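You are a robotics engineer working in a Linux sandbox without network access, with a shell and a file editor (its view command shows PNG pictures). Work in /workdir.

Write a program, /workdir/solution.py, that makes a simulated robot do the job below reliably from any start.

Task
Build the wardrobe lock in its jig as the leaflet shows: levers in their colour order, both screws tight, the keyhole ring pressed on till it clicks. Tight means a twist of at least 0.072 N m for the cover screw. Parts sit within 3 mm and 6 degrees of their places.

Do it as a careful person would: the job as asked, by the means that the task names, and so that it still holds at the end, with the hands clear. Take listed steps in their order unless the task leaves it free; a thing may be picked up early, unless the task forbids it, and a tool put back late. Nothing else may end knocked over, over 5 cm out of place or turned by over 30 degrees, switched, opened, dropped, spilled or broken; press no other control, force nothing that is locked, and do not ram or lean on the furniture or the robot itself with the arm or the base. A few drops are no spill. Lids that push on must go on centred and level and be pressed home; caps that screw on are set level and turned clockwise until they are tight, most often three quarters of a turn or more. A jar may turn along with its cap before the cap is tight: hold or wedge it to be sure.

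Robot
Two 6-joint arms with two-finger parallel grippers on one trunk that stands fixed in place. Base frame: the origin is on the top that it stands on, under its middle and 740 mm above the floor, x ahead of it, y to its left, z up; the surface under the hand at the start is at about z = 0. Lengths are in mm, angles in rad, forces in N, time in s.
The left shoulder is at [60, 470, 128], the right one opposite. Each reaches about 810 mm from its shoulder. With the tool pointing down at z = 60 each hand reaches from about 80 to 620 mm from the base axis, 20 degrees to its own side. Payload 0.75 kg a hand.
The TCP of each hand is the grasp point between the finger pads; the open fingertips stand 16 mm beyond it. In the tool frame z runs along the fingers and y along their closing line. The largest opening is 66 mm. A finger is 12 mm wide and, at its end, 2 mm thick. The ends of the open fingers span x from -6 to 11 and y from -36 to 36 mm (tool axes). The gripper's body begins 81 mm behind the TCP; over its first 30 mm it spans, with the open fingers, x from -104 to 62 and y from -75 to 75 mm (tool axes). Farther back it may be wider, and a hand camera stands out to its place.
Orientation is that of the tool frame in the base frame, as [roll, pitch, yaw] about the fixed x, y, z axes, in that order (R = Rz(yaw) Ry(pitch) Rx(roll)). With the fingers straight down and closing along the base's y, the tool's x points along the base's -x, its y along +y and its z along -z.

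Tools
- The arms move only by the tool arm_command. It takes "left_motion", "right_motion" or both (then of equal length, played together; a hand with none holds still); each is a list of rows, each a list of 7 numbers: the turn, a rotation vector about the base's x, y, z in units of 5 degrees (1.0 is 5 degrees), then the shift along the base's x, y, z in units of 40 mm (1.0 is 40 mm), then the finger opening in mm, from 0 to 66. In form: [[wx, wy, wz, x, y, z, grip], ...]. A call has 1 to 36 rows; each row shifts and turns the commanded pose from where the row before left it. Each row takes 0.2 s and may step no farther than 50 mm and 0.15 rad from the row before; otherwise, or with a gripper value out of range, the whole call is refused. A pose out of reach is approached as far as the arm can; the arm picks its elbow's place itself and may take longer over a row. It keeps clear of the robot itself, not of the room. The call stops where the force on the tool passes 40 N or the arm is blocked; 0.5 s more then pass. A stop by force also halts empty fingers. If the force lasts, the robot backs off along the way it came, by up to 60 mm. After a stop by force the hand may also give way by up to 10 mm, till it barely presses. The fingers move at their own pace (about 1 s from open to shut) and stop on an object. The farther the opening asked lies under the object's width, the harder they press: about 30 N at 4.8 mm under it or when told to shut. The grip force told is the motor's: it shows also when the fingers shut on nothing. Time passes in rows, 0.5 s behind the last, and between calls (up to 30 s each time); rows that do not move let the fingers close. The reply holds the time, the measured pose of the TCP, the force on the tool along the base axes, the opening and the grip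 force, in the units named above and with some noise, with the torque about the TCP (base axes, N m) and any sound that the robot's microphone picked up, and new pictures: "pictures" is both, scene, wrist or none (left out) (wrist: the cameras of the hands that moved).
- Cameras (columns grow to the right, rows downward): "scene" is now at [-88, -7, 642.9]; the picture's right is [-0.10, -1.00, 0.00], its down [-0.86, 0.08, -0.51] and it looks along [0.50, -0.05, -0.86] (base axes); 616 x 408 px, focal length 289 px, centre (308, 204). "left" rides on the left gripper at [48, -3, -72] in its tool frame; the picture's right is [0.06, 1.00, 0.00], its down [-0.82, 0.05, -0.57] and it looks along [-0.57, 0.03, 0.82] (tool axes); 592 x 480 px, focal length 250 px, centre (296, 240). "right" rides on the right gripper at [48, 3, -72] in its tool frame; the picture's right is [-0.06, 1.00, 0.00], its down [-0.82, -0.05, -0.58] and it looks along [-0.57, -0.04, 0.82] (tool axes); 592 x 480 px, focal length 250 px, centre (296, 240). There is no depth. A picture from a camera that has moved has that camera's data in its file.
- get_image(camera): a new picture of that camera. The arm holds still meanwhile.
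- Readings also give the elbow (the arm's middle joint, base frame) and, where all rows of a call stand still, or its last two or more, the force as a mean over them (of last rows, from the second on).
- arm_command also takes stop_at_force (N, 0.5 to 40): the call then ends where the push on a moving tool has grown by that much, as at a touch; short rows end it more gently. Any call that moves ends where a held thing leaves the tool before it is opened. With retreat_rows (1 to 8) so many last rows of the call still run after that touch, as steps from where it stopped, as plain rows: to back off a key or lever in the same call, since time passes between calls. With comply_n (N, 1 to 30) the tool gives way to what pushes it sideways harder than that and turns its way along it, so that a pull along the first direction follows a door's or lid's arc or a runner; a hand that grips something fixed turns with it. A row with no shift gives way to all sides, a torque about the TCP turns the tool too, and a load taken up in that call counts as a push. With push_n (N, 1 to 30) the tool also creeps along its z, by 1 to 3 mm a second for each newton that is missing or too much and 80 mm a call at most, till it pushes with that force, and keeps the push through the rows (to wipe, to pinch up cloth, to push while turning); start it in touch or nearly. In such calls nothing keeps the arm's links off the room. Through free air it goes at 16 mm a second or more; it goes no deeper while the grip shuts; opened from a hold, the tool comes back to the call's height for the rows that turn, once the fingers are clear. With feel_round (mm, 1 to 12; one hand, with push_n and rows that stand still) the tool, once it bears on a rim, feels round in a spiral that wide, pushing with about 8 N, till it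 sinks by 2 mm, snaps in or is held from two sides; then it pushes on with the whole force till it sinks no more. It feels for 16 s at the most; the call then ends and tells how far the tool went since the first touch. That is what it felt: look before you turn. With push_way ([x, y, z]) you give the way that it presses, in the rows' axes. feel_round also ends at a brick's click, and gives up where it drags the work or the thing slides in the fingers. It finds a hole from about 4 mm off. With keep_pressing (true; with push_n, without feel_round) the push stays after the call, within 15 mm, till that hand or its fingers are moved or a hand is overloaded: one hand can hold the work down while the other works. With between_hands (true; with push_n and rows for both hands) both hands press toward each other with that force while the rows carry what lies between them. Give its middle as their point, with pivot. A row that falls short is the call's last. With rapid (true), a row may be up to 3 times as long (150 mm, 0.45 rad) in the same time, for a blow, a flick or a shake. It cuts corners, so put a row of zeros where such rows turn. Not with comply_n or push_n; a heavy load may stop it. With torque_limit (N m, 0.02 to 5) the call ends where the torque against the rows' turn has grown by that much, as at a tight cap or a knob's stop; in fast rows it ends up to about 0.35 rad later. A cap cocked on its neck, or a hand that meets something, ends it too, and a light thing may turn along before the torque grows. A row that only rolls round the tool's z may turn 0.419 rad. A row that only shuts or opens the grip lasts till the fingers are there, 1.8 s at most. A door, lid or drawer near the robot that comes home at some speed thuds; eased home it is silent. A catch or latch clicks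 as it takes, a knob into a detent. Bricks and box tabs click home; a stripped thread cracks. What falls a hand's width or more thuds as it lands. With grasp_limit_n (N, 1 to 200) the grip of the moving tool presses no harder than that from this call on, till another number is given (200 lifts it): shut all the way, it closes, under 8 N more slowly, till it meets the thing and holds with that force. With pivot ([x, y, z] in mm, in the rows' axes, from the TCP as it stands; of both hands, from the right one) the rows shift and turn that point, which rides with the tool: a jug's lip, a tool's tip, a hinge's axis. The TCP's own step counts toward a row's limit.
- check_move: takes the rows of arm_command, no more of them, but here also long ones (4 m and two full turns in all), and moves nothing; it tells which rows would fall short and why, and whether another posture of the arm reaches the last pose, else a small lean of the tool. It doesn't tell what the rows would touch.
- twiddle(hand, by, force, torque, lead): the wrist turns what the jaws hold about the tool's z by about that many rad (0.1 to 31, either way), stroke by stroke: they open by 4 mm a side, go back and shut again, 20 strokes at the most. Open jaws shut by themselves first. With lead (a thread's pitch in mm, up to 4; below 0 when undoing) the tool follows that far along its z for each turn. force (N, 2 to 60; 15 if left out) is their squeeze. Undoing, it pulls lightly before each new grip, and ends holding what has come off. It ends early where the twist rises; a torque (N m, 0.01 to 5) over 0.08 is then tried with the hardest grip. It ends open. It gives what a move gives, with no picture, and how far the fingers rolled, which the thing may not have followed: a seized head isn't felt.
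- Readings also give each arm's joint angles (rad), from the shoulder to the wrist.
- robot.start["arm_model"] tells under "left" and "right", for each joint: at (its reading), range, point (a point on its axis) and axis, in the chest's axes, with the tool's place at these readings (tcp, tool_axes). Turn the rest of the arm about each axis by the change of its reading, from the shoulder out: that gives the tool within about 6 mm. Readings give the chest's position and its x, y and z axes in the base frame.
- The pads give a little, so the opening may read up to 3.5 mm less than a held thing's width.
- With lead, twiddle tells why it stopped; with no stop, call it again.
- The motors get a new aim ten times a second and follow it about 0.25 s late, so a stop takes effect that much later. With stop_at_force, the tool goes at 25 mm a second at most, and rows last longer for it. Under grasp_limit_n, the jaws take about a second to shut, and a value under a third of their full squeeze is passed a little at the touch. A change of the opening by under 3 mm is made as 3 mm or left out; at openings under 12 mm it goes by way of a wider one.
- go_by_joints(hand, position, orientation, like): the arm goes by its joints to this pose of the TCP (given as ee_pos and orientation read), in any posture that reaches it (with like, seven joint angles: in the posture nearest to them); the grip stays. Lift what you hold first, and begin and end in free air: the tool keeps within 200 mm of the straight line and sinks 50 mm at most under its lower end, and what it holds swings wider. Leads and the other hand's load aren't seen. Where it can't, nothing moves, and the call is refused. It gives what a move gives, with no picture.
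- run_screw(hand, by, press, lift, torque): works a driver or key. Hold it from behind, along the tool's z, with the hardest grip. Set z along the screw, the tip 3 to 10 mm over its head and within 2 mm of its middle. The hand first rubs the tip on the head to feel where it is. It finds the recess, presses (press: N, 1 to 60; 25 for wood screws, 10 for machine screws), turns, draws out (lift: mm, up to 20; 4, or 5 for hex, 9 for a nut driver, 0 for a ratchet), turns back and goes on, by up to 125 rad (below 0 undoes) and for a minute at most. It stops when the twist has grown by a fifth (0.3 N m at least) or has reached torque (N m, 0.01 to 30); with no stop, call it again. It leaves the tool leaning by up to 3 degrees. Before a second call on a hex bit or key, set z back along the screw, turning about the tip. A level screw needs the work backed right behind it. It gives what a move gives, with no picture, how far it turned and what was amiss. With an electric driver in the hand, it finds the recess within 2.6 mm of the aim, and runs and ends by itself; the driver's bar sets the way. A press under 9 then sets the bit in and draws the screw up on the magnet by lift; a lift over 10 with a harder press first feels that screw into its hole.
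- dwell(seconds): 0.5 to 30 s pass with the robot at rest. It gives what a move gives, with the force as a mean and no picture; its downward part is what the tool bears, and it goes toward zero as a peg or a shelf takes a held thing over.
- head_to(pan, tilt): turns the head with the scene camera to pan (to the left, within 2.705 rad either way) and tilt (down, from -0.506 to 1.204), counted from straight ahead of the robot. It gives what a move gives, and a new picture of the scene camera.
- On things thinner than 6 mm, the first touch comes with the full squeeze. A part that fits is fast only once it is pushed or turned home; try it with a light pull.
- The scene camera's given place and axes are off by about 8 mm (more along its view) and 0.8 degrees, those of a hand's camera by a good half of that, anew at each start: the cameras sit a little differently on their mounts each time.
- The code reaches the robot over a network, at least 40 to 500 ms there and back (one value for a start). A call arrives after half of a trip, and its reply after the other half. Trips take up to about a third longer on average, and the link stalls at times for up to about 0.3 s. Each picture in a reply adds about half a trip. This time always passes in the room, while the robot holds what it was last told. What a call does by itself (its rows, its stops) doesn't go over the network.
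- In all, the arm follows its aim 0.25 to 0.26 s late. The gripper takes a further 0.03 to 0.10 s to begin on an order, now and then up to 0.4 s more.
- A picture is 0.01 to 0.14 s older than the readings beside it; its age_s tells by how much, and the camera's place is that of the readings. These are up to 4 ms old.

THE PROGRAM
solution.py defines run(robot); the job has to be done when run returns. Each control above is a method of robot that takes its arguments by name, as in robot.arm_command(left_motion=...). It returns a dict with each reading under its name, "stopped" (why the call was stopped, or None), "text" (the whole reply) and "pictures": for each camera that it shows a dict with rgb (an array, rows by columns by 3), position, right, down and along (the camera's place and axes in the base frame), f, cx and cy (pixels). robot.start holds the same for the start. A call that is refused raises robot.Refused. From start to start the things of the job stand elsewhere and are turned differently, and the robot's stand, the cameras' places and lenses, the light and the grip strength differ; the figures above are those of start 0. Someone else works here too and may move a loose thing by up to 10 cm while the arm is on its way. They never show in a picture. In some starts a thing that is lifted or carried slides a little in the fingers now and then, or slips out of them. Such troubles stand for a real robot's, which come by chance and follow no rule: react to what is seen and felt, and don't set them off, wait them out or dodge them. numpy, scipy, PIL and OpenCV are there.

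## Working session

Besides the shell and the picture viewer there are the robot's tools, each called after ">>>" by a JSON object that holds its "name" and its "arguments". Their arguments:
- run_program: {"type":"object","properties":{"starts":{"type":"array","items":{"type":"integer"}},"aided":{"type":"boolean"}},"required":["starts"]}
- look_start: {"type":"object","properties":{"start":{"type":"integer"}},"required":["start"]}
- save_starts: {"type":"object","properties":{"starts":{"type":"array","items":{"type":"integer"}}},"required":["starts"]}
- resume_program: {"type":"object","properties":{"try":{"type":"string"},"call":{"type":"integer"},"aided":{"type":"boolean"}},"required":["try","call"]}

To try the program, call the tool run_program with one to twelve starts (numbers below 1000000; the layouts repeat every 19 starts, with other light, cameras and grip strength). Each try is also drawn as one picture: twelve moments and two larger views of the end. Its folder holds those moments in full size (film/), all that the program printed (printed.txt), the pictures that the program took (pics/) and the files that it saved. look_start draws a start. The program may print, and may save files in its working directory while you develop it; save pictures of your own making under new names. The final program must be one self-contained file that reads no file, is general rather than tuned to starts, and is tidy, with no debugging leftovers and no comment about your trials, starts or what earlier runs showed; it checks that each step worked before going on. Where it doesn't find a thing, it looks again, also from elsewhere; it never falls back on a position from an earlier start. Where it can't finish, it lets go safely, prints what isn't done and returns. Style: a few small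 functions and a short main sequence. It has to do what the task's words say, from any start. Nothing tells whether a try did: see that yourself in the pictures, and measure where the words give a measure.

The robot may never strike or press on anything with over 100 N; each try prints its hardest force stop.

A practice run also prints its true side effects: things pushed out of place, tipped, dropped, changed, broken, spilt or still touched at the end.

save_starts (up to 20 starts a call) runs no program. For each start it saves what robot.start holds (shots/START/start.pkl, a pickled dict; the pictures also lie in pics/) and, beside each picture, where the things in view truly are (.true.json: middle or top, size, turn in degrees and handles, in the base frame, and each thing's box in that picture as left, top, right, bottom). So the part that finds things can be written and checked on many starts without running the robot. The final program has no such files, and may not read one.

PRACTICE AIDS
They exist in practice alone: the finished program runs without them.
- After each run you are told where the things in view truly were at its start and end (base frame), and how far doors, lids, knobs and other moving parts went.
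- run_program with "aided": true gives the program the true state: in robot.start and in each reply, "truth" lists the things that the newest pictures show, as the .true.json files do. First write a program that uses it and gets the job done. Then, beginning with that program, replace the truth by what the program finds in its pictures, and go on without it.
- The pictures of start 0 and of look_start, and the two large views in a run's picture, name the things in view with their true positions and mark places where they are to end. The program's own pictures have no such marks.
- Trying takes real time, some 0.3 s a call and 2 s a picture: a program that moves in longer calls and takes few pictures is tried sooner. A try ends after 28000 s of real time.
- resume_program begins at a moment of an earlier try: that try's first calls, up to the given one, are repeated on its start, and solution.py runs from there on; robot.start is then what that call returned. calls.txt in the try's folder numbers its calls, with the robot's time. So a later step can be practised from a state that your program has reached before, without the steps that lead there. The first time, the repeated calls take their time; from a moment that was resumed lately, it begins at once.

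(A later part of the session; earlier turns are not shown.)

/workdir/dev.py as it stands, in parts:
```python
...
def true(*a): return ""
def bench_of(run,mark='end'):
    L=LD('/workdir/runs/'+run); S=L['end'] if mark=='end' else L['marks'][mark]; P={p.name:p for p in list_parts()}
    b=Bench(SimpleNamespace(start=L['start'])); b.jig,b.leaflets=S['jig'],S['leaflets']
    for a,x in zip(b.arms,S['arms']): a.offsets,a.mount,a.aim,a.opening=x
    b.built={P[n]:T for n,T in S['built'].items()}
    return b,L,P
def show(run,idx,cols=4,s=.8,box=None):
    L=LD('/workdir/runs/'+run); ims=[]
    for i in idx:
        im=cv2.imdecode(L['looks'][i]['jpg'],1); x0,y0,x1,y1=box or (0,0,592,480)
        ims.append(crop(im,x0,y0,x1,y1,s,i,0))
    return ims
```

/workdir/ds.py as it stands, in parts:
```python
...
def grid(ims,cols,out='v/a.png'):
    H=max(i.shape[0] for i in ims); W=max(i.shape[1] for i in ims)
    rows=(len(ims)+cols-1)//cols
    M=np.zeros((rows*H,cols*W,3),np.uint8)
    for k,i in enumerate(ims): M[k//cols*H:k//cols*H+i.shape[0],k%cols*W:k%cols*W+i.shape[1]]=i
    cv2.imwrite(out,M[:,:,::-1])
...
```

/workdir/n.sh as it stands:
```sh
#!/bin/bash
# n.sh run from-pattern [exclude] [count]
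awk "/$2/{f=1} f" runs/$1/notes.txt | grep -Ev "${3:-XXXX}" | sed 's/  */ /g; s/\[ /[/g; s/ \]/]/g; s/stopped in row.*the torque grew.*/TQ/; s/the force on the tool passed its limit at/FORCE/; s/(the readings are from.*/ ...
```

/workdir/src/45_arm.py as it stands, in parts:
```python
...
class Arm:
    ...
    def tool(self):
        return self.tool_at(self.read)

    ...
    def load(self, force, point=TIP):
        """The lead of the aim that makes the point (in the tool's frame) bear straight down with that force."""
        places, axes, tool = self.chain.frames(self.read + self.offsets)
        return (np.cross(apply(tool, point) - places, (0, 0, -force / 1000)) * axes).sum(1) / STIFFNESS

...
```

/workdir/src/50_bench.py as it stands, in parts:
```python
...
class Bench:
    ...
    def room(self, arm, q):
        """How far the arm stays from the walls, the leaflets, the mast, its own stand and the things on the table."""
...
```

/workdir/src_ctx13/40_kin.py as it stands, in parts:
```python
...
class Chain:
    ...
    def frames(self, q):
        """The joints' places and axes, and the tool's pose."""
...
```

>>> {"name": "run_program", "arguments": {"starts": [24,25,20,26,30,31,35,37], "aided": true}}

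```text
start 24: the program ran to its end; ended at 1663 s after 802 calls; force stops 0; side effects: none; picture: runs/074_start24/film.png
truly, at the start (base frame, mm): lock case middle [167.0, -17.0, 21.0], turned 75.0 degrees; lock bolt middle [313.0, -239.0, 31.0], turned -90.0 degrees; guide sleeve middle [454.0, 249.0, 9.0], turned -162.0 degrees; key barrel middle [416.0, 149.0, 14.0], turned 177.0 degrees; red lock lever middle [350.0, 252.0, 23.0], turned -98.0 degrees; white lock lever middle [234.0, 171.0, 23.0], turned -93.0 degrees; blue lock lever middle [293.0, 265.0, 23.0], turned -92.0 degrees; purple lock lever middle [353.0, 164.0, 23.0], turned -94.0 degrees; green lock lever middle [230.0, 258.0, 23.0], turned -90.0 degrees; black lock lever middle [291.0, 158.0, 23.0], turned -90.0 degrees; lock cover middle [388.0, -240.0, 23.0], turned -90.0 degrees; cover screw middle [419.0, -110.0, 4.0], turned -61.0 degrees; keyhole ring middle [79.0, -230.0, 4.0], turned -109.0 degrees; cross screwdriver middle [226.0, -372.0, 15.0], turned 6.0 degrees; new spring middle [243.0, 510.0, 20.0], turned -90.0 degrees; lock leaflet middle [556.0, -23.0, 133.0], turned -85.0 degrees
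truly, at the end (base frame, mm): lock case middle [254.0, -29.0, 27.0], turned -90.0 degrees; lock bolt middle [264.0, -20.0, 24.0], turned -90.0 degrees; key barrel middle [237.0, -29.0, 29.0], turned -149.0 degrees; lock cover middle [254.0, -29.0, 34.0], turned -90.0 degrees; cover screw middle [235.0, 11.0, 32.0], turned -39.0 degrees; keyhole ring middle [237.0, -29.0, 39.0], turned -126.0 degrees; cross screwdriver middle [252.0, -351.0, 15.0], turned 0.0 degrees; new spring middle [243.0, 510.0, 20.0], turned -90.0 degrees; handle leaflet middle [582.0, 690.0, 133.0], turned -90.0 degrees; lock leaflet middle [556.0, -23.0, 133.0], turned -85.0 degrees
Done: the lock is built, both screws are tight and the keyhole ring has clicked.
cpu 104 looks 152 calls 802

start 25: the program ran to its end; ended at 2461 s after 1114 calls; force stops 0; side effects: none; picture: runs/074_start25/film.png
truly, at the start (base frame, mm): lock case middle [151.0, -151.0, 21.0], turned -10.0 degrees; lock bolt middle [254.0, -242.0, 21.0], turned -99.0 degrees; guide sleeve middle [459.0, -218.0, 9.0], turned 37.0 degrees; key barrel middle [424.0, -36.0, 14.0], turned 48.0 degrees; red lock lever middle [352.0, 242.0, 23.0], turned -95.0 degrees; white lock lever middle [232.0, 158.0, 23.0], turned -90.0 degrees; blue lock lever middle [297.0, 260.0, 23.0], turned -92.0 degrees; purple lock lever middle [351.0, 161.0, 23.0], turned -85.0 degrees; green lock lever middle [230.0, 258.0, 23.0], turned -90.0 degrees; black lock lever middle [293.0, 158.0, 23.0], turned -98.0 degrees; lock cover middle [380.0, -239.0, 23.0], turned -88.0 degrees; cover screw middle [442.0, -184.0, 4.0], turned -173.0 degrees; keyhole ring middle [332.0, 28.0, 4.0], turned 105.0 degrees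; cross screwdriver middle [233.0, -387.0, 15.0], turned -8.0 degrees; lock leaflet middle [582.0, -30.0, 133.0], turned -90.0 degrees; new spring middle [243.0, 510.0, 20.0], turned -90.0 degrees
truly, at the end (base frame, mm): lock case middle [253.0, -29.0, 27.0], turned -90.0 degrees; lock bolt middle [263.0, -19.0, 24.0], turned -90.0 degrees; key barrel middle [237.0, -29.0, 29.0], turned -96.0 degrees; lock cover middle [253.0, -29.0, 34.0], turned -90.0 degrees; cover screw middle [235.0, 11.0, 32.0], turned 177.0 degrees; cover screw middle [235.0, -71.0, 32.0], turned 83.0 degrees; keyhole ring middle [237.0, -29.0, 39.0], turned 175.0 degrees; new spring middle [243.0, 510.0, 20.0], turned -90.0 degrees; cross screwdriver middle [229.0, -386.0, 8.0], turned -12.0 degrees; latch tongue middle [293.0, 690.0, 87.0], turned -90.0 degrees; bridge plate middle [283.0, 690.0, 92.0], turned -90.0 degrees; handle leaflet middle [582.0, 690.0, 133.0], turned -90.0 degrees
Done: the lock is built, both screws are tight and the keyhole ring has clicked.
cpu 214 looks 203 calls 1114

start 20: the program ran to its end; ended at 2393 s after 1117 calls; force stops 0; side effects: none; picture: runs/074_start20/film.png
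truly, at the start (base frame, mm): lock case middle [137.0, -235.0, 26.0], turned -4.0 degrees; lock bolt middle [263.0, -189.0, 31.0], turned -90.0 degrees; key barrel middle [327.0, -77.0, 23.0], turned -110.0 degrees; red lock lever middle [301.0, 308.0, 23.0], turned -90.0 degrees; white lock lever middle [182.0, 208.0, 23.0], turned -90.0 degrees; blue lock lever middle [244.0, 303.0, 23.0], turned -89.0 degrees; purple lock lever middle [302.0, 208.0, 23.0], turned -90.0 degrees; green lock lever middle [183.0, 303.0, 23.0], turned -88.0 degrees; black lock lever middle [241.0, 208.0, 23.0], turned -90.0 degrees; lock cover middle [339.0, -196.0, 23.0], turned -88.0 degrees; keyhole ring middle [93.0, 29.0, 4.0], turned 165.0 degrees; lock leaflet middle [512.0, 2.0, 133.0], turned -84.0 degrees; cross screwdriver middle [195.0, -336.0, 15.0], turned 6.0 degrees
truly, at the end (base frame, mm): lock case middle [203.0, 20.0, 27.0], turned -90.0 degrees; lock bolt middle [213.0, 29.0, 24.0], turned -90.0 degrees; key barrel middle [187.0, 20.0, 29.0], turned -80.0 degrees; lock cover middle [203.0, 20.0, 34.0], turned -89.0 degrees; cover screw middle [185.0, -21.0, 32.0], turned -64.0 degrees; cover screw middle [185.0, 61.0, 32.0], turned -83.0 degrees; keyhole ring middle [186.0, 20.0, 39.0], turned -141.0 degrees; cross screwdriver middle [194.0, -338.0, 15.0], turned 1.0 degrees; new spring middle [193.0, 560.0, 20.0], turned -90.0 degrees; handle leaflet middle [531.0, 740.0, 133.0], turned -90.0 degrees; latch tongue middle [243.0, 740.0, 87.0], turned -90.0 degrees; bridge plate middle [233.0, 740.0, 92.0], turned -90.0 degrees
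Done: the lock is built, both screws are tight and the keyhole ring has clicked.
cpu 146 looks 199 calls 1117

start 26: the program ran to its end; ended at 2387 s after 943 calls; force stops 0; side effects: none; picture: runs/074_start26/film.png
truly, at the start (base frame, mm): lock case middle [156.0, -214.0, 22.0], turned -3.0 degrees; lock bolt middle [313.0, -239.0, 31.0], turned -90.0 degrees; red lock lever middle [354.0, 255.0, 23.0], turned -85.0 degrees; white lock lever middle [231.0, 178.0, 23.0], turned -84.0 degrees; blue lock lever middle [296.0, 244.0, 23.0], turned -89.0 degrees; purple lock lever middle [352.0, 158.0, 23.0], turned -90.0 degrees; green lock lever middle [235.0, 265.0, 23.0], turned -94.0 degrees; black lock lever middle [291.0, 158.0, 23.0], turned -90.0 degrees; lock cover middle [391.0, -237.0, 23.0], turned -87.0 degrees; keyhole ring middle [444.0, -69.0, 4.0], turned 67.0 degrees; lock leaflet middle [582.0, -30.0, 133.0], turned -90.0 degrees; new spring middle [243.0, 510.0, 20.0], turned -90.0 degrees; cross screwdriver middle [353.0, -401.0, 15.0], turned 30.0 degrees
truly, at the end (base frame, mm): lock case middle [253.0, -29.0, 27.0], turned -90.0 degrees; lock bolt middle [263.0, -18.0, 24.0], turned -90.0 degrees; key barrel middle [236.0, -29.0, 29.0], turned -11.0 degrees; lock cover middle [253.0, -29.0, 34.0], turned -89.0 degrees; cover screw middle [235.0, 12.0, 32.0], turned 151.0 degrees; keyhole ring middle [236.0, -29.0, 39.0], turned -84.0 degrees; cross screwdriver middle [349.0, -402.0, 15.0], turned 29.0 degrees; new spring middle [243.0, 510.0, 20.0], turned -90.0 degrees; latch tongue middle [293.0, 690.0, 87.0], turned -90.0 degrees; bridge plate middle [283.0, 690.0, 92.0], turned -90.0 degrees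; handle leaflet middle [581.0, 690.0, 133.0], turned -90.0 degrees
Done: the lock is built, both screws are tight and the keyhole ring has clicked.
cpu 122 looks 161 calls 943

start 30: the program ran to its end; ended at 2066 s after 890 calls; force stops 0; side effects: none; picture: runs/074_start30/film.png
truly, at the start (base frame, mm): lock case middle [268.0, -181.0, 27.0], turned -146.0 degrees; lock bolt middle [363.0, -189.0, 31.0], turned -90.0 degrees; guide sleeve middle [488.0, 88.0, 9.0], turned -96.0 degrees; key barrel middle [203.0, 160.0, 14.0], turned 97.0 degrees; red lock lever middle [406.0, 311.0, 23.0], turned -92.0 degrees; white lock lever middle [282.0, 208.0, 23.0], turned -90.0 degrees; blue lock lever middle [347.0, 309.0, 23.0], turned -84.0 degrees; purple lock lever middle [401.0, 203.0, 23.0], turned -91.0 degrees; green lock lever middle [280.0, 308.0, 23.0], turned -90.0 degrees; black lock lever middle [341.0, 208.0, 23.0], turned -90.0 degrees; lock cover middle [429.0, -193.0, 23.0], turned -91.0 degrees; cover screw middle [492.0, 256.0, 4.0], turned -82.0 degrees; keyhole ring middle [508.0, -236.0, 4.0], turned -108.0 degrees; lock leaflet middle [629.0, 31.0, 133.0], turned -90.0 degrees; cross screwdriver middle [251.0, -364.0, 15.0], turned 7.0 degrees; new spring middle [293.0, 560.0, 20.0], turned -90.0 degrees
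truly, at the end (base frame, mm): lock case middle [303.0, 20.0, 27.0], turned -90.0 degrees; lock bolt middle [313.0, 31.0, 24.0], turned -90.0 degrees; key barrel middle [287.0, 20.0, 29.0], turned 172.0 degrees; lock cover middle [303.0, 20.0, 34.0], turned -90.0 degrees; cover screw middle [285.0, -21.0, 32.0], turned -159.0 degrees; cover screw middle [285.0, 61.0, 32.0], turned 114.0 degrees; keyhole ring middle [287.0, 20.0, 39.0], turned 32.0 degrees; cross screwdriver middle [259.0, -362.0, 15.0], turned 3.0 degrees; new spring middle [293.0, 560.0, 20.0], turned -90.0 degrees; bridge plate middle [333.0, 740.0, 92.0], turned -90.0 degrees; latch tongue middle [343.0, 740.0, 87.0], turned -90.0 degrees; handle leaflet middle [631.0, 740.0, 133.0], turned -90.0 degrees
Done: the lock is built, both screws are tight and the keyhole ring has clicked.
cpu 137 looks 180 calls 890

start 31: the program ran to its end; ended at 2673 s after 1212 calls; force stops 0; side effects: none; picture: runs/074_start31/film.png
truly, at the start (base frame, mm): lock case middle [204.0, -311.0, 22.0], turned -33.0 degrees; lock bolt middle [348.0, -293.0, 21.0], turned -89.0 degrees; key barrel middle [120.0, -159.0, 14.0], turned -51.0 degrees; red lock lever middle [401.0, 208.0, 23.0], turned -90.0 degrees; white lock lever middle [282.0, 108.0, 23.0], turned -90.0 degrees; blue lock lever middle [338.0, 207.0, 23.0], turned -92.0 degrees; purple lock lever middle [402.0, 108.0, 23.0], turned -90.0 degrees; green lock lever middle [285.0, 200.0, 23.0], turned -87.0 degrees; black lock lever middle [327.0, 115.0, 19.0], turned -97.0 degrees; lock cover middle [438.0, -290.0, 23.0], turned -90.0 degrees; cover screw middle [490.0, -9.0, 4.0], turned -21.0 degrees; cover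 screw middle [488.0, -199.0, 4.0], turned -118.0 degrees; keyhole ring middle [502.0, 47.0, 4.0], turned 98.0 degrees; cross screwdriver middle [303.0, -406.0, 15.0], turned 2.0 degrees; lock leaflet middle [632.0, -80.0, 133.0], turned -90.0 degrees
truly, at the end (base frame, mm): lock case middle [303.0, -80.0, 27.0], turned -90.0 degrees; lock bolt middle [314.0, -70.0, 24.0], turned -90.0 degrees; key barrel middle [287.0, -79.0, 29.0], turned -124.0 degrees; lock cover middle [304.0, -79.0, 34.0], turned -90.0 degrees; cover screw middle [285.0, -121.0, 32.0], turned 166.0 degrees; cover screw middle [285.0, -39.0, 32.0], turned 125.0 degrees; keyhole ring middle [287.0, -79.0, 39.0], turned 68.0 degrees; new spring middle [293.0, 460.0, 20.0], turned -90.0 degrees; cross screwdriver middle [302.0, -406.0, 15.0], turned -1.0 degrees; bridge plate middle [333.0, 640.0, 92.0], turned -90.0 degrees; latch tongue middle [343.0, 640.0, 87.0], turned -90.0 degrees; handle leaflet middle [632.0, 640.0, 133.0], turned -90.0 degrees; lock leaflet middle [632.0, -80.0, 133.0], turned -90.0 degrees
Done: the lock is built, both screws are tight and the keyhole ring has clicked.
cpu 169 looks 218 calls 1212

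start 35: the program ran to its end; ended at 2913 s after 1346 calls; force stops 1, the hardest at 40 N; side effects: none; picture: runs/074_start35/film.png
truly, at the start (base frame, mm): lock case middle [202.0, -107.0, 21.0], turned -138.0 degrees; lock bolt middle [363.0, -289.0, 31.0], turned -90.0 degrees; guide sleeve middle [468.0, 70.0, 9.0], turned 67.0 degrees; key barrel middle [219.0, -189.0, 14.0], turned 119.0 degrees; red lock lever middle [401.0, 208.0, 23.0], turned -90.0 degrees; white lock lever middle [282.0, 108.0, 23.0], turned -90.0 degrees; blue lock lever middle [351.0, 208.0, 23.0], turned -85.0 degrees; purple lock lever middle [402.0, 108.0, 23.0], turned -90.0 degrees; green lock lever middle [280.0, 208.0, 23.0], turned -90.0 degrees; black lock lever middle [344.0, 112.0, 23.0], turned -91.0 degrees; lock cover middle [431.0, -295.0, 23.0], turned -92.0 degrees; cover screw middle [485.0, 20.0, 4.0], turned 151.0 degrees; keyhole ring middle [388.0, -43.0, 4.0], turned -32.0 degrees; lock leaflet middle [626.0, -51.0, 133.0], turned -90.0 degrees; cross screwdriver middle [337.0, -426.0, 15.0], turned -6.0 degrees; new spring middle [293.0, 460.0, 20.0], turned -90.0 degrees
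truly, at the end (base frame, mm): lock case middle [303.0, -80.0, 27.0], turned -90.0 degrees; lock bolt middle [314.0, -71.0, 24.0], turned -90.0 degrees; key barrel middle [287.0, -80.0, 29.0], turned 58.0 degrees; lock cover middle [304.0, -80.0, 34.0], turned -91.0 degrees; cover screw middle [285.0, -39.0, 32.0], turned 78.0 degrees; cover screw middle [285.0, -121.0, 32.0], turned -18.0 degrees; keyhole ring middle [287.0, -80.0, 39.0], turned -144.0 degrees; cross screwdriver middle [335.0, -426.0, 15.0], turned -8.0 degrees; new spring middle [293.0, 460.0, 20.0], turned -90.0 degrees; bridge plate middle [333.0, 640.0, 92.0], turned -90.0 degrees; latch tongue middle [343.0, 640.0, 87.0], turned -90.0 degrees; handle leaflet middle [632.0, 640.0, 133.0], turned -90.0 degrees
Done: the lock is built, both screws are tight and the keyhole ring has clicked.
cpu 181 looks 272 calls 1346

start 37: the program ran to its end; ended at 2241 s after 1140 calls; force stops 0; side effects: none; picture: runs/074_start37/film.png
truly, at the start (base frame, mm): lock case middle [164.0, -149.0, 22.0], turned -109.0 degrees; lock bolt middle [313.0, -189.0, 31.0], turned -90.0 degrees; guide sleeve middle [254.0, 139.0, 9.0], turned -161.0 degrees; key barrel middle [140.0, 49.0, 14.0], turned 104.0 degrees; red lock lever middle [354.0, 314.0, 23.0], turned -86.0 degrees; white lock lever middle [234.0, 220.0, 23.0], turned -92.0 degrees; blue lock lever middle [290.0, 308.0, 23.0], turned -90.0 degrees; purple lock lever middle [352.0, 208.0, 23.0], turned -90.0 degrees; green lock lever middle [230.0, 308.0, 23.0], turned -90.0 degrees; black lock lever middle [292.0, 204.0, 23.0], turned -86.0 degrees; lock cover middle [396.0, -187.0, 23.0], turned -93.0 degrees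; cover screw middle [336.0, 53.0, 4.0], turned -155.0 degrees; keyhole ring middle [75.0, 188.0, 4.0], turned 0.0 degrees; lock leaflet middle [547.0, -15.0, 133.0], turned -91.0 degrees; cross screwdriver middle [254.0, -358.0, 15.0], turned 23.0 degrees; new spring middle [243.0, 560.0, 20.0], turned -90.0 degrees
truly, at the end (base frame, mm): lock case middle [253.0, 20.0, 27.0], turned -90.0 degrees; lock bolt middle [263.0, 33.0, 24.0], turned -90.0 degrees; key barrel middle [237.0, 20.0, 29.0], turned 79.0 degrees; lock cover middle [254.0, 19.0, 34.0], turned -90.0 degrees; cover screw middle [235.0, -21.0, 32.0], turned -73.0 degrees; cover screw middle [235.0, 61.0, 32.0], turned 100.0 degrees; keyhole ring middle [237.0, 19.0, 39.0], turned 29.0 degrees; cross screwdriver middle [254.0, -359.0, 15.0], turned 19.0 degrees; new spring middle [243.0, 560.0, 20.0], turned -90.0 degrees; bridge plate middle [283.0, 740.0, 92.0], turned -90.0 degrees; latch tongue middle [293.0, 740.0, 87.0], turned -90.0 degrees; handle leaflet middle [581.0, 740.0, 133.0], turned -90.0 degrees
Done: the lock is built, both screws are tight and the keyhole ring has clicked.
cpu 119 looks 196 calls 1140
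```

```bash
cd /workdir; python odd.py 074 | sed 's/[0-9]*:SLIP$//' | grep -Ev "secured [0-9]+s $|screw [0-9]+s touch×1$" | cut -c1-200; ls runs/074_start25/film; python - <<'E'
import json
t=json.load(open('/workdir/shots/0/pics/000_scene.true.json'))
t=t if isinstance(t,list) else t
for x in (t if isinstance(t,list) else t.items()):
    if 'bolt' in str(x): print(x)
E
```

```text
## 074_start20
  185/47 red lever 142s refit×1 plan×2 lower×2 miss×6 seated×3 seat(0.45 2.95 0.53) seat(0.36 4.30 0.37)
  440/102 cover secured 102s 440:reach 442:reach 444:reach 447:reach 450:reach 453:reach 457:reach 470:reach
  473/109 first screw 126s inspect×3 refit×1 plan×2 again×1 touch×1 seated×3 473:reach 476:reach 483:reach 487:reach 489:reach 491:reach 496:reach 498:reach 502:reach 512:reach 530:reach 533:reach 536
  539/123 cover secured 27s 539:reach 550:reach
  553/125 second screw 236s inspect×6 refit×2 plan×3 blocked×1 again×2 touch×2 553:reach 556:reach 559:reach 562:reach 566:reach 577:reach 578:SLIP 582:reach 585:reach 588:reach 594:reach 596:reach 59
  687/145 first screw 419s inspect×4 refit×3 plan×3 again×2 touch×2 miss×5 seated×8 744:reach 745:reach 
  971/175 cover secured 217s stroke×3 0.04/0.06 0.18/0.21 0.19/0.31
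## 074_start24
  221/50 white lever 54s inspect×2
  496/110 second screw 131s inspect×4 refit×1 plan×2 again×1 touch×1 
  652/127 cover secured 195s inspect×2 refit×2 plan×2 relay×1 stroke×2 0.20/0.31 0.18/0.26
  788/148 keyhole ring secured 45s pressed×2 seated×2
## 074_start25
  157/41 guide sleeve 97s inspect×3 refit×1 plan×2 again×1
  318/77 green lever 126s refit×1 plan×2 relay×1
  458/108 cover secured 94s 458:reach
  477/113 first screw 262s refit×2 plan×3 relay×1 touch×2 miss×5 seated×5
  622/134 second screw 142s inspect×2 touch×2
  811/145 cover secured 588s inspect×2 refit×3 plan×2 stroke×2 swung×17 seated×2 831:reach 846:reach 854:reach 862:reach 877:reach 885:reach 893:reach 901:reach 909:reach 917:reach 925:reach 0.17/0.23
  1039/180 keyhole ring 149s inspect×3
  1100/199 keyhole ring secured 48s pressed×2 seated×2
## 074_start26
  201/48 red lever 279s inspect×5 plan×5 blocked×3 relay×1 dragged×1 again×4
  410/82 green lever 198s inspect×2 refit×1 plan×3 relay×2 again×1
  660/129 second screw 134s inspect×2 touch×1
  815/140 cover secured 200s stroke×2 0.18/0.28 0.21/0.26
## 074_start30
  61/22 case 88s 86:long
  368/84 cover 82s inspect×2
  487/113 second screw 197s inspect×3 touch×1
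  668/137 cover secured 415s inspect×4 stroke×4 0.16/0.23 0.08/0.04 0.06/0.05 0.18/0.29
## 074_start31
  96/31 bolt 72s seat(0.68 1.32 1.32)
  167/43 guide sleeve 308s inspect×6
  274/82 red lever 191s inspect×2 refit×2 plan×3 relay×1 lower×2 miss×6 
  367/98 white lever 93s inspect×2
  494/123 black lever 193s inspect×3 refit×2 plan×3 relay×1
  646/157 first screw 387s refit×2 plan×3 touch×5 miss×6 seated×8
  881/179 cover secured 24s seat(0.84 1.52 0.93)
  895/182 second screw 124s inspect×2 touch×1
  1050/193 cover secured 221s stroke×3 0.22/0.33 0.03/0.01 0.12/0.26
## 074_start35
  160/41 guide sleeve 114s inspect×3 refit×1 plan×2 again×1
  239/59 white lever 232s inspect×4 refit×4 again×4
  326/88 blue lever 225s inspect×2 refit×4 plan×5 blocked×1 relay×1 dragged×1 378:FORCE
  445/107 purple lever 210s inspect×3 refit×4 plan×5 relay×1 455:SLIP 
  580/132 black lever 197s inspect×3 refit×3 plan×4 blocked×1 again×1 seated×3 590:SLIP 590:thud seat(0.00 0.82 1.46) seat(0.00 0.93 1.16)
  751/171 first screw 457s refit×4 plan×5 relay×1 touch×5 miss×9 seated×11
  1016/208 second screw 99s inspect×2 touch×1
  1156/220 cover secured 149s stroke×2 0.21/0.33 0.19/0.30
  1233/233 keyhole ring 299s inspect×7
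## 074_start37
  95/29 bolt 131s refit×1 plan×2 lower×2 seated×3 seat(0.72 1.66 0.23) seat(0.76 1.62 2.01)
  442/96 cover 96s inspect×2
  520/116 first screw 488s inspect×3 refit×4 plan×5 again×1 touch×5 miss×11 seated×14
  798/159 second screw 125s inspect×3 refit×1 plan×2 touch×1
  977/173 cover secured 209s inspect×2 stroke×3 0.16/0.22 0.04/0.06 0.22/0.37
00_0s.png
01_69s.png
02_136s.png
03_228s.png
04_354s.png
05_557s.png
06_901s.png
07_1111s.png
08_1366s.png
09_1692s.png
10_2086s.png
11_2461s.png
('things', [{'name': 'lock case', 'centre': [212.0, -105.0, 21.0], 'size': [104.0, 58.0, 29.0], 'yaw': 3.0, 'tilt': 8, 'foot_top_z': [0.0, 43.0], 'box': [321, 198, 353, 244]}, {'name': 'lock bolt', 'centre': [363.0, -289.0, 31.0], 'size': [110.0, 20.0, 17.0], 'yaw': -90.0, 'tilt': 0, 'foot_top_z': [22.0, 39.0], 'box': [373, 157, 415, 168]}, {'name': 'key barrel', 'centre': [120.0, -156.0, 14.0], 'size': [12.0, 12.0, 28.0], 'yaw': 167.0, 'tilt': 0, 'foot_top_z': [0.0, 28.0], 'box': [361, 251, 368, 260]}, {'name': 'red lock lever', 'centre': [401.0, 208.0, 23.0], 'size': [64.0, 27.0, 2.0], 'yaw': -90.0, 'tilt': 0, 'foot_top_z': [22.0, 24.0], 'box': [197, 166, 221, 176]}, {'name': 'white lock lever', 'centre': [282.0, 108.0, 23.0], 'size': [64.0, 24.0, 2.0], 'yaw': -90.0, 'tilt': 0, 'foot_top_z': [22.0, 24.0], 'box': [234, 200, 260, 210]}, {'name': 'blue lock lever', 'centre': [344.0, 191.0, 23.0], 'size': [64.0, 29.0, 2.0], 'yaw': -81.0, 'tilt': 0, 'foot_top_z': [22.0, 24.0], 'box': [202, 181, 227, 194]}, {'name': 'purple lock lever', 'centre': [402.0, 108.0, 23.0], 'size': [64.0, 25.0, 2.0], 'yaw': -90.0, 'tilt': 0, 'foot_top_z': [22.0, 24.0], 'box': [235, 162, 259, 171]}, {'name': 'green lock lever', 'centre': [284.0, 208.0, 23.0], 'size': [64.0, 28.0, 2.0], 'yaw': -88.0, 'tilt':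 0, 'foot_top_z': [22.0, 24.0], 'box': [194, 203, 220, 214]}, {'name': 'black lock lever', 'centre': [341.0, 108.0, 23.0], 'size': [64.0, 26.0, 2.0], 'yaw': -90.0, 'tilt': 0, 'foot_top_z': [22.0, 24.0], 'box': [235, 180, 259, 190]}, {'name': 'lock cover', 'centre': [438.0, -290.0, 23.0], 'size': [104.0, 58.0, 2.0], 'yaw': -90.0, 'tilt': 0, 'foot_top_z': [22.0, 24.0], 'box': [367, 132, 408, 152]}, {'name': 'cover screw', 'centre': [509.0, -290.0, 4.0], 'size': [9.0, 9.0, 14.0], 'yaw': -59.0, 'tilt': 75, 'foot_top_z': [-4.0, 11.0]}, {'name': 'cover screw', 'centre': [488.0, -180.0, 4.0], 'size': [9.0, 9.0, 14.0], 'yaw': 63.0, 'tilt': 75, 'foot_top_z': [-3.0, 10.0]}, {'name': 'keyhole ring', 'centre': [478.0, -73.0, 4.0], 'size': [22.0, 22.0, 8.0], 'yaw': -143.0, 'tilt': 0, 'foot_top_z': [0.0, 8.0], 'box': [306, 140, 313, 147]}, {'name': 'lock leaflet', 'centre': [629.0, -46.0, 133.0], 'size': [420.0, 193.0, 265.0], 'yaw': -91.0, 'tilt': 0, 'foot_top_z': [0.0, 265.0], 'box': [203, 5, 369, 137]}, {'name': 'cross screwdriver', 'centre': [287.0, -436.0, 15.0], 'size': [204.0, 34.0, 31.0], 'yaw': -20.0, 'tilt': 0, 'foot_top_z': [0.0, 31.0], 'handles': [[234.0, -417.0, 15.0]], 'box': [449, 154, 464, 217]}, {'name': 'new spring', 'centre': [293.0, 460.0, 20.0], 'size': [24.0, 24.0, 16.0], 'yaw': -90.0, 'tilt': 0, 'foot_top_z': [12.0, 28.0], 'box': [98, 212, 111, 223]}])
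```

View /workdir/runs/074_start25/film.png

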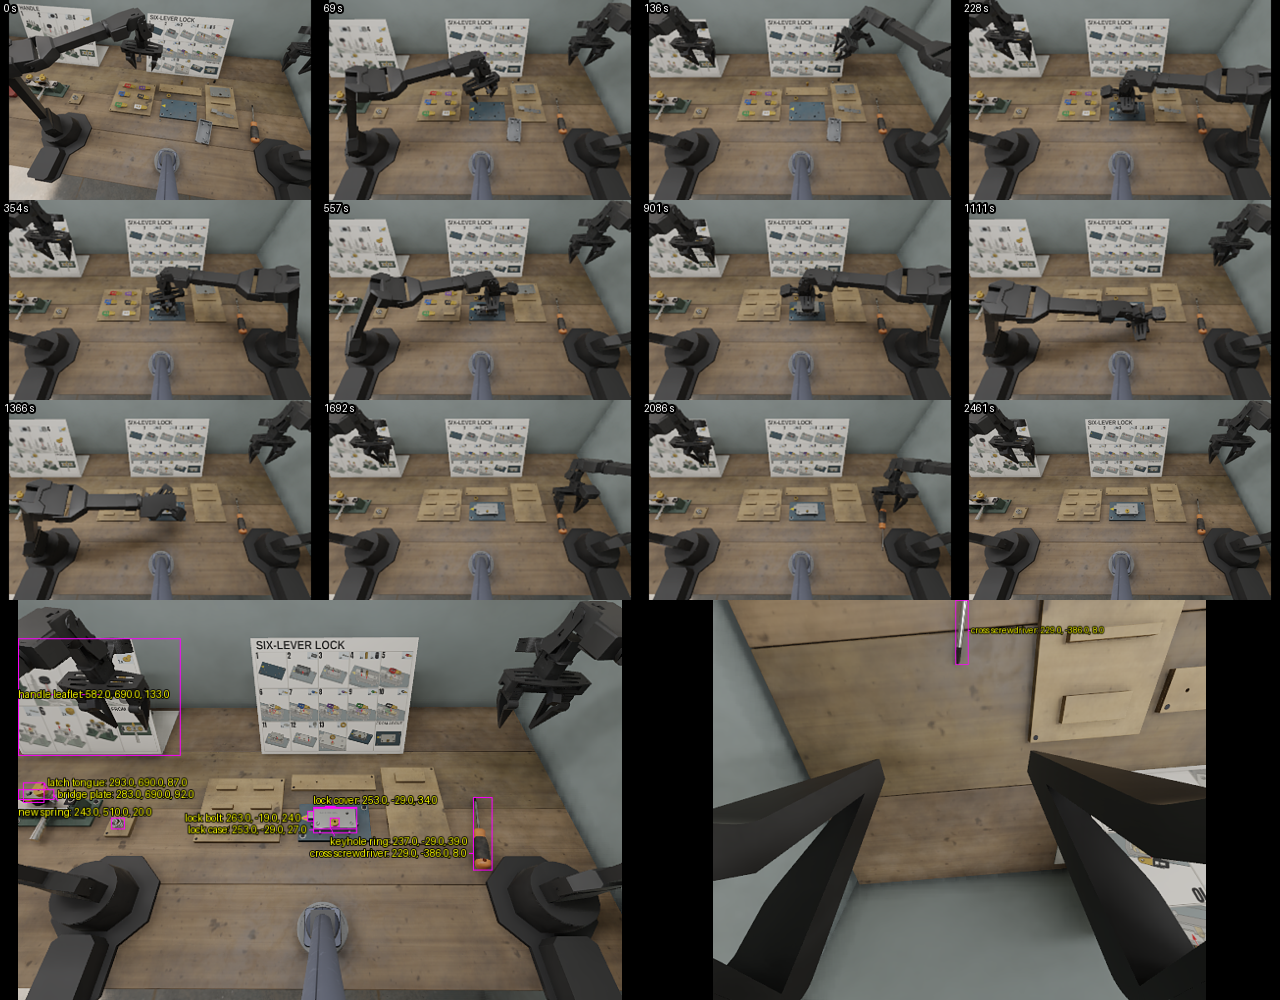

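```bash
cd /workdir && ./n.sh 074_start25 "done second screw secured" "settle|down \[|rolled|restated" 22 | cut -c1-200;  ./n.sh 074_start25 "^925/" "settle|down \[|rolled|restated" 16 | cut -c1-150; echo; ./n.sh 074_start20 "done cover wall" "settle|down \[|rolled|restated" 8;  grep -E "^(458)/" runs/074_start25/notes.txt | cut -c1-250
```

```text
806/143 ==== done second screw secured wall 3074 cpu 122 sim 1672
811/145 inspect screwdriver False 0.62 tilt 86.43 [-12.1 0.1 -4.] 
812/145 plan right 6.65 87.00 [-7.3 -3.2 164.6] 31.30
815/146 hover 0.66 346 [1.5 0.1 -0.4]
822/146 grip 3.78 32.30 [0.5 -3.2 -8.8]
826/146 swung [2.1 -0.2 2.4 -0.2 0.8 0.4] 31.90
830/147 driver 0.57 92 [-114.4 6.4 131.4] [-3.9 1.1 8.9]
831/147 !! arm_command None ['right hand out of reach, : row 9 (row 9: joint 5 at its end (1 is at the shoulder); short by 9.0 mm and 0.052 rad)']
834/147 swung [1.3 -0.3 -0.5 -0.1 0.1 0.8] 31.20
838/148 driver 0.43 67 [-89.3 7. 147.3] [0.6 1. 9.]
841/148 swung [1. -0.4 0.5 -0. 0.1 0.5] 31.20
845/149 driver 0.48 103 [-116.7 -0.7 128.3] [-3.4 0.3 8.3]
846/149 !! arm_command None ['right hand out of reach, : row 9 (row 9: joint 5 at its end (1 is at the shoulder); short by 14.0 mm and 0.087 rad)']
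849/149 swung [1.4 -1.3 1. -0.4 0.1 0.9] 31.20
853/150 driver 0.44 102 [-117. -0.5 127.9] [-3.5 0.3 8.2]
854/150 !! arm_command None ['right hand out of reach, : row 9 (row 9: joint 5 at its end (1 is at the shoulder); short by 16.0 mm and 0.105 rad)']
857/150 swung [1.3 -0.3 -0.3 -0.1 0.1 0.8] 31.20
861/151 driver 0.48 120 [-120.3 -6.7 126.3] [-4.2 -1.5 9.2]
862/151 !! arm_command None ['right hand out of reach, : row 9 (row 9: joint 5 at its end (1 is at the shoulder); short by 4.0 mm and 0.035 rad)']
865/151 swung [1.5 -0.7 -0.4 -0.5 0.1 0.9] 31.20
869/152 driver 0.46 61 [-105.8 0.8 137.9] [-1.9 0.4 9.7]
872/152 swung [0.9 -0. 1. -0.1 0. 0.9] 31.50

428/97 ==== done cover wall 787 cpu 70 sim 930
440/102 !! arm_command None ["right hand out of reach, : row 6 (row 6: the arm would meet the robot's body; short by 14.0 mm and 0.035 rad)"]
442/103 !! arm_command None ["right hand out of reach, : row 2 (row 2: the arm would meet the robot's body; short by 35.0 mm and 0.105 rad)"]
444/103 !! arm_command None ["right hand out of reach, : row 2 (row 2: the arm would meet the robot's body; short by 34.0 mm and 0.105 rad)"]
447/104 !! arm_command None ["right hand out of reach, : row 2 (row 2: the arm would meet the robot's body; short by 34.0 mm and 0.105 rad)"]
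450/105 !! arm_command None ["right hand out of reach, : row 2 (row 2: the arm would meet the robot's body; short by 35.0 mm and 0.105 rad)"]
453/106 !! arm_command None ["right hand out of reach, : row 2 (row 2: the arm would meet the robot's body; short by 35.0 mm and 0.105 rad)"]
457/107 !! arm_command None ["right hand out of reach, : row 2 (row 2: the arm would meet the robot's body; short by 36.0 mm and 0.105 rad)"]
458/108    !! arm_command None ["left hand out of reach, approached as far as the arm can: row 36 (row 36: the arm would meet the robot's body; short by 18.0 mm and 0.052 rad)"]awk: cmd. line:1: /^925//{f=1} f
awk: cmd. line:1:        ^ syntax error
```

```bash
cd /workdir && for r in runs/074*; do echo $r; grep -E "seated [23] " $r/notes.txt | sed 's/  */ /g; s/(\[[-0-9]*, [-0-9]*, 4\], [-0-9]*, [0-9]*)//g; s/seated //; s/[][()]//g; s/, /,/g' | tr '\n' '|' ; echo; done
```

```text
runs/074_start20
535/122 2 0.53 4.8 189,-24,38,-27,79,|538/123 3 0.45 1.8 189,-24,38,-27,79,|683/144 2 0.55 1.6 186,-23,38,-114,78,186,61,37,-6,0|734/147 2 0.94 4.2 163,-51,16,54,75,185,61,37,-7,0|736/148 3 0.80 6.1 163,-51,16,54,75,185,61,37,-7,0|825/162 2 0.52 4.2 186,-19,39,-136,76,185,61,37,-7,0|827/163 3 0.54 5.2 186,-19,39,-136,76,185,61,37,-7,0|869/171 2 0.56 2.2 186,-20,37,-55,0,185,62,37,-41,0|
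runs/074_start24
474/106 2 0.71 2. 236,-71,37,179,0|551/123 2 0.55 1.7 235,-71,37,178,0,236,11,37,-76,0|
runs/074_start25
562/122 2 0.42 4.2 ,238,-72,38,110,64|564/123 3 0.42 8.1 238,-72,38,110,64|604/130 2 0.63 1.2 235,-71,37,107,0|708/141 2 0.58 1.9 235,11,37,-150,0,236,-71,37,107,0|
runs/074_start26
639/125 2 0.64 1.3 235,-71,37,136,0|711/136 2 0.62 1.2 235,-70,37,137,0,234,12,37,-160,0|
runs/074_start30
471/109 2 0.73 0.6 285,-21,37,-134,0|567/133 2 0.61 1.7 286,-21,37,-133,0,284,61,37,-173,0|
runs/074_start31
676/162 2 0.64 4. 282,-116,42,165,0,|678/163 3 0.66 3.7 282,-116,42,165,0,|790/170 2 0.38 0.9 286,-125,38,-177,46|792/171 3 0.33 3. 286,-125,38,-177,46,|878/178 2 0.56 1.9 285,-121,37,-164,0|950/189 2 0.53 1.5 285,-121,37,-164,0,285,-39,37,163,0|
runs/074_start35
820/179 2 0.41 1.7 ,286,-124,38,143,64|822/180 3 0.40 2.3 286,-124,38,143,64|879/188 2 0.39 2.2 ,283,-118,38,36,63|881/189 3 0.41 7.5 283,-118,38,36,63|957/196 2 0.46 4.1 ,280,-117,38,-166,74|959/197 3 0.34 2.5 280,-117,38,-166,74|997/204 2 0.80 1.2 ,285,-121,37,17,0|1058/216 2 0.66 0.9 285,-39,37,111,0,285,-121,37,17,0|
runs/074_start37
558/121 2 0.56 4.7 238,-23,38,114,37,|560/122 3 0.57 5. 238,-23,38,114,37,|615/130 2 0.43 5.2 239,-22,38,110,46,|617/131 3 0.49 5.6 239,-22,38,110,46,|664/138 2 0.58 3.1 237,-22,37,107,25,|666/139 3 0.56 3.6 237,-22,37,107,25,|728/146 2 0.45 7.9 234,-19,38,87,63,|730/147 3 0.48 7.2 234,-19,38,87,63,|778/155 2 0.62 1.4 235,-21,37,-50,0,|870/169 2 0.65 0.9 235,-21,37,-50,0,234,61,37,139,0|
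```

```bash
cd /workdir && ./n.sh 074_start25 "^925" "settle|down \[|rolled|restated" 16 | cut -c1-150; cat > t.py <<'E'
from dev import *
grid(show('074_start25',[147,148,150],s=.7)+show('074_start20',[102,103,104],s=.7),3)
b,L,P=bench_of('074_start20'); arm=b.arms[0]; last=None
for m in L['moves']:
    if m[1]=='right' and 436<=m[0]<=780:
        q=m[4]
        if last is None or np.abs(q-last).max()>.08: places,_,tool=arm.chain.frames(q+arm.offsets); print(m[0],m[2],q,tool[:3,3],round(b.room(arm,q)),'aim',m[3]); last=q
        if m[0]>750: break
E
python t.py
```

```text
925/159 !! arm_command None ['right hand out of reach, : row 9 (row 9: joint 5 at its end (1 is at the shoulder); short by 7.0 mm and 0.052 rad)']
928/159 swung [1.2 -0.3 0.1 0.1 0.1 0.9] 31.50
932/160 driver 0.61 95 [-112.4 1.7 132.3] [-2.7 0.3 9.1]
936/160 swung [-1.2 -0.3 0.6 -0.3 -0. 0.6] 26.00
944/162 refit screwdriver 0.19 tilt 87.05 [63.5 -13.2 -2.6] [([158, -379, 8], 165, 173)]
944/162 inspect screwdriver False 0.65 tilt 86.64 [-6.9 0.1 3.7] 
946/163 seated 0.87 off 1.18 askew 1.01 False [([253, -29, 34], -89, 0)]
950/165 refit screwdriver 0.70 tilt 86.57 [-7.7 -0.1 2.9] [([158, -379, 8], 165, 173)]
951/165 plan right 2.81 71.00 [-7.4 1.6 162.4] 31.30
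953/166 hover 0.65 350 [-0. -0.2 0.2]
958/166 grip -0.44 33.00 [0.5 -0.5 0.6]
962/166 swung [0.3 0. 13.2 -0.7 1.8 0.1] 31.70
966/167 driver 0.69 234 [8.3 0.7 168.9] [0.9 -0.3 4.1]
969/168 driver 0.62 238 [10. 0.4 169.7] [0.6 -0.1 5.]
969/168 tip [0.8 -0.5 -0.1]
976/169 driver 0.64 237 [9.8 0.1 169.7] [0.6 -0.1 5.]
436 True [ 0.09  0.2   1.37 -0.2   1.61 -1.2 ] [ 462.63 -478.66  217.79] 39 aim [ 0.1   0.18  1.38 -0.2   1.6  -1.19]
438 True [ 2.31  0.03  1.61 -0.29  1.78 -0.56] [ -98.59 -207.76  222.97] 91 aim [ 2.28  0.05  1.64 -0.27  1.77 -0.58]
440 False [ 1.82  0.12  1.58 -0.2   1.65 -0.58] [  20.44 -128.71  191.42] 24 aim [ 1.15  0.41  1.13 -0.44  1.48 -1.69]
594 False [ 1.82  0.1   1.5  -0.21  1.73 -0.61] [  19.95 -130.34  220.77] 28 aim [ 1.82  0.12  1.58 -0.2   1.65 -0.58]
604 True [ 1.82  0.1   1.36 -0.21  1.87 -0.64] [  20.25 -130.99  264.5 ] 29 aim [ 1.82  0.1   1.35 -0.22  1.87 -0.64]
605 True [ 1.16  0.56  1.27 -0.09  1.43 -0.36] [267.86 -54.03  77.48] 101 aim [ 1.16  0.57  1.26 -0.09  1.44 -0.36]
607 True [ 0.91  0.34  1.67  0.37  1.09 -1.57] [279.43 -93.03  77.27] 95 aim [ 0.91  0.34  1.67  0.37  1.09 -1.58]
610 True [0.9  0.44 1.64 0.39 1.08 1.4 ] [284.91 -89.51  43.58] 59 aim [0.9  0.44 1.65 0.41 1.06 1.4 ]
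619 True [ 1.07  0.73  1.22  0.88  1.29 -1.81] [190.31  55.04  68.66] 40 aim [ 1.06  0.72  1.24  0.9   1.28 -1.81]
680 True [ 1.34  0.73  0.88  0.08  1.52 -1.77] [174.12  55.7  103.09] 64 aim [ 1.35  0.72  0.89  0.07  1.51 -1.76]
682 True [ 1.5   0.72  0.93 -0.35  1.44  1.56] [176.41  63.54 105.02] 41 aim [ 1.5   0.7   0.96 -0.36  1.41  1.57]
685 True [ 1.33  0.45  1.43 -0.02  1.24 -2.74] [184.19 -22.1   83.15] 90 aim [ 1.32  0.44  1.45 -0.01  1.22 -2.75]
689 True [ 1.33  0.47  1.49 -0.02  1.14 -2.74] [182.78 -22.83  54.24] 74 aim [ 1.33  0.47  1.49 -0.02  1.14 -2.74]
693 True [ 1.32  0.47  1.5  -0.01  1.14  2.73] [182.67 -25.3   52.64] 72 aim [ 1.33  0.46  1.49 -0.02  1.14  2.75]
695 True [ 1.32  0.47  1.5  -0.01  1.14 -2.75] [182.68 -24.9   52.62] 72 aim [ 1.33  0.46  1.49 -0.02  1.14 -2.75]
697 True [ 1.33  0.47  1.49 -0.01  1.14  2.73] [181.82 -24.29  52.32] 72 aim [ 1.33  0.46  1.49 -0.02  1.14  2.75]
699 True [ 1.33  0.47  1.49 -0.01  1.14 -2.75] [181.61 -24.28  52.32] 72 aim [ 1.33  0.46  1.49 -0.02  1.14 -2.75]
701 True [ 1.33  0.47  1.49 -0.01  1.14  2.73] [182.6  -24.7   52.61] 72 aim [ 1.33  0.46  1.49 -0.02  1.14  2.75]
703 True [ 1.33  0.47  1.49 -0.02  1.14 -2.74] [183.22 -24.12  52.98] 73 aim [ 1.33  0.46  1.49 -0.02  1.14 -2.75]
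705 True [ 1.32  0.47  1.49 -0.01  1.14  2.73] [182.61 -24.1   53.09] 73 aim [ 1.33  0.46  1.49 -0.02  1.14  2.75]
707 True [ 1.33  0.47  1.49 -0.01  1.14 -2.75] [182.72 -23.9   52.98] 73 aim [ 1.33  0.46  1.49 -0.02  1.14 -2.75]
715 True [ 1.32  0.48  1.49 -0.01  1.14  2.74] [182.9  -23.9   51.63] 71 aim [ 1.33  0.46  1.48 -0.01  1.15  2.75]
717 True [ 1.32  0.48  1.49 -0.02  1.14 -2.74] [183.5  -24.11  51.63] 71 aim [ 1.33  0.46  1.48 -0.01  1.15 -2.75]
719 True [ 1.32  0.48  1.49 -0.02  1.14  2.74] [183.31 -24.11  51.63] 71 aim [ 1.33  0.46  1.48 -0.01  1.15  2.75]
721 True [ 1.32  0.48  1.49 -0.01  1.14 -2.74] [183.41 -23.61  51.71] 72 aim [ 1.33  0.46  1.48 -0.01  1.15 -2.75]
723 True [ 1.32  0.48  1.49 -0.01  1.14  2.74] [182.61 -23.79  51.53] 71 aim [ 1.33  0.46  1.48 -0.01  1.15  2.75]
725 True [ 1.32  0.48  1.49 -0.01  1.15 -2.73] [183.2  -24.21  51.65] 71 aim [ 1.33  0.46  1.48 -0.01  1.15 -2.75]
727 True [ 1.32  0.48  1.49 -0.01  1.14  2.74] [183.   -23.9   51.63] 71 aim [ 1.33  0.46  1.48 -0.01  1.15  2.75]
729 True [ 1.32  0.48  1.49 -0.01  1.14 -2.74] [183.31 -23.6   51.53] 71 aim [ 1.33  0.46  1.48 -0.01  1.15 -2.75]
731 True [ 1.17  0.51  1.31  0.3   1.43 -1.99] [191.51 -27.24  98.02] 97 aim [ 1.17  0.51  1.32  0.3   1.43 -2.  ]
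733 True [ 1.49  0.41  1.47 -0.37  1.21  1.63] [174.28 -17.22  98.61] 38 aim [ 1.49  0.4   1.49 -0.38  1.19  1.64]
735 True [ 1.17  0.51  1.31  0.31  1.44 -1.99] [191.97 -27.41  98.78] 99 aim [ 1.17  0.51  1.32  0.3   1.43 -2.  ]
737 True [ 1.45  0.54  1.25 -0.17  1.43 -0.86] [159.39  -6.02  95.13] 59 aim [ 1.44  0.54  1.25 -0.17  1.43 -0.85]
739 True [ 1.23  0.22  1.77  0.24  0.85 -0.7 ] [183.05 -36.47  98.96] 112 aim [ 1.23  0.22  1.77  0.25  0.84 -0.71]
741 True [ 1.5   0.72  0.92 -0.35  1.45  1.55] [175.39  63.47 103.78] 40 aim [ 1.5   0.72  0.93 -0.35  1.44  1.56]
744 False [ 1.73  0.09  1.51 -0.18  1.72 -0.6 ] [  46.04 -129.17  218.1 ] 9 aim [ 1.82  0.12  1.58 -0.2   1.65 -0.58]
747 True [ 0.18 -0.1   1.71 -0.02  1.56  0.17] [ 369.25 -423.04  219.7 ] 46 aim [ 0.16 -0.12  1.7  -0.    1.56  0.16]
755 True [ 1.    0.44  1.74  0.76  1.25 -2.72] [169.87 -70.96  57.42] 45 aim [ 1.    0.44  1.73  0.76  1.23 -2.73]
```

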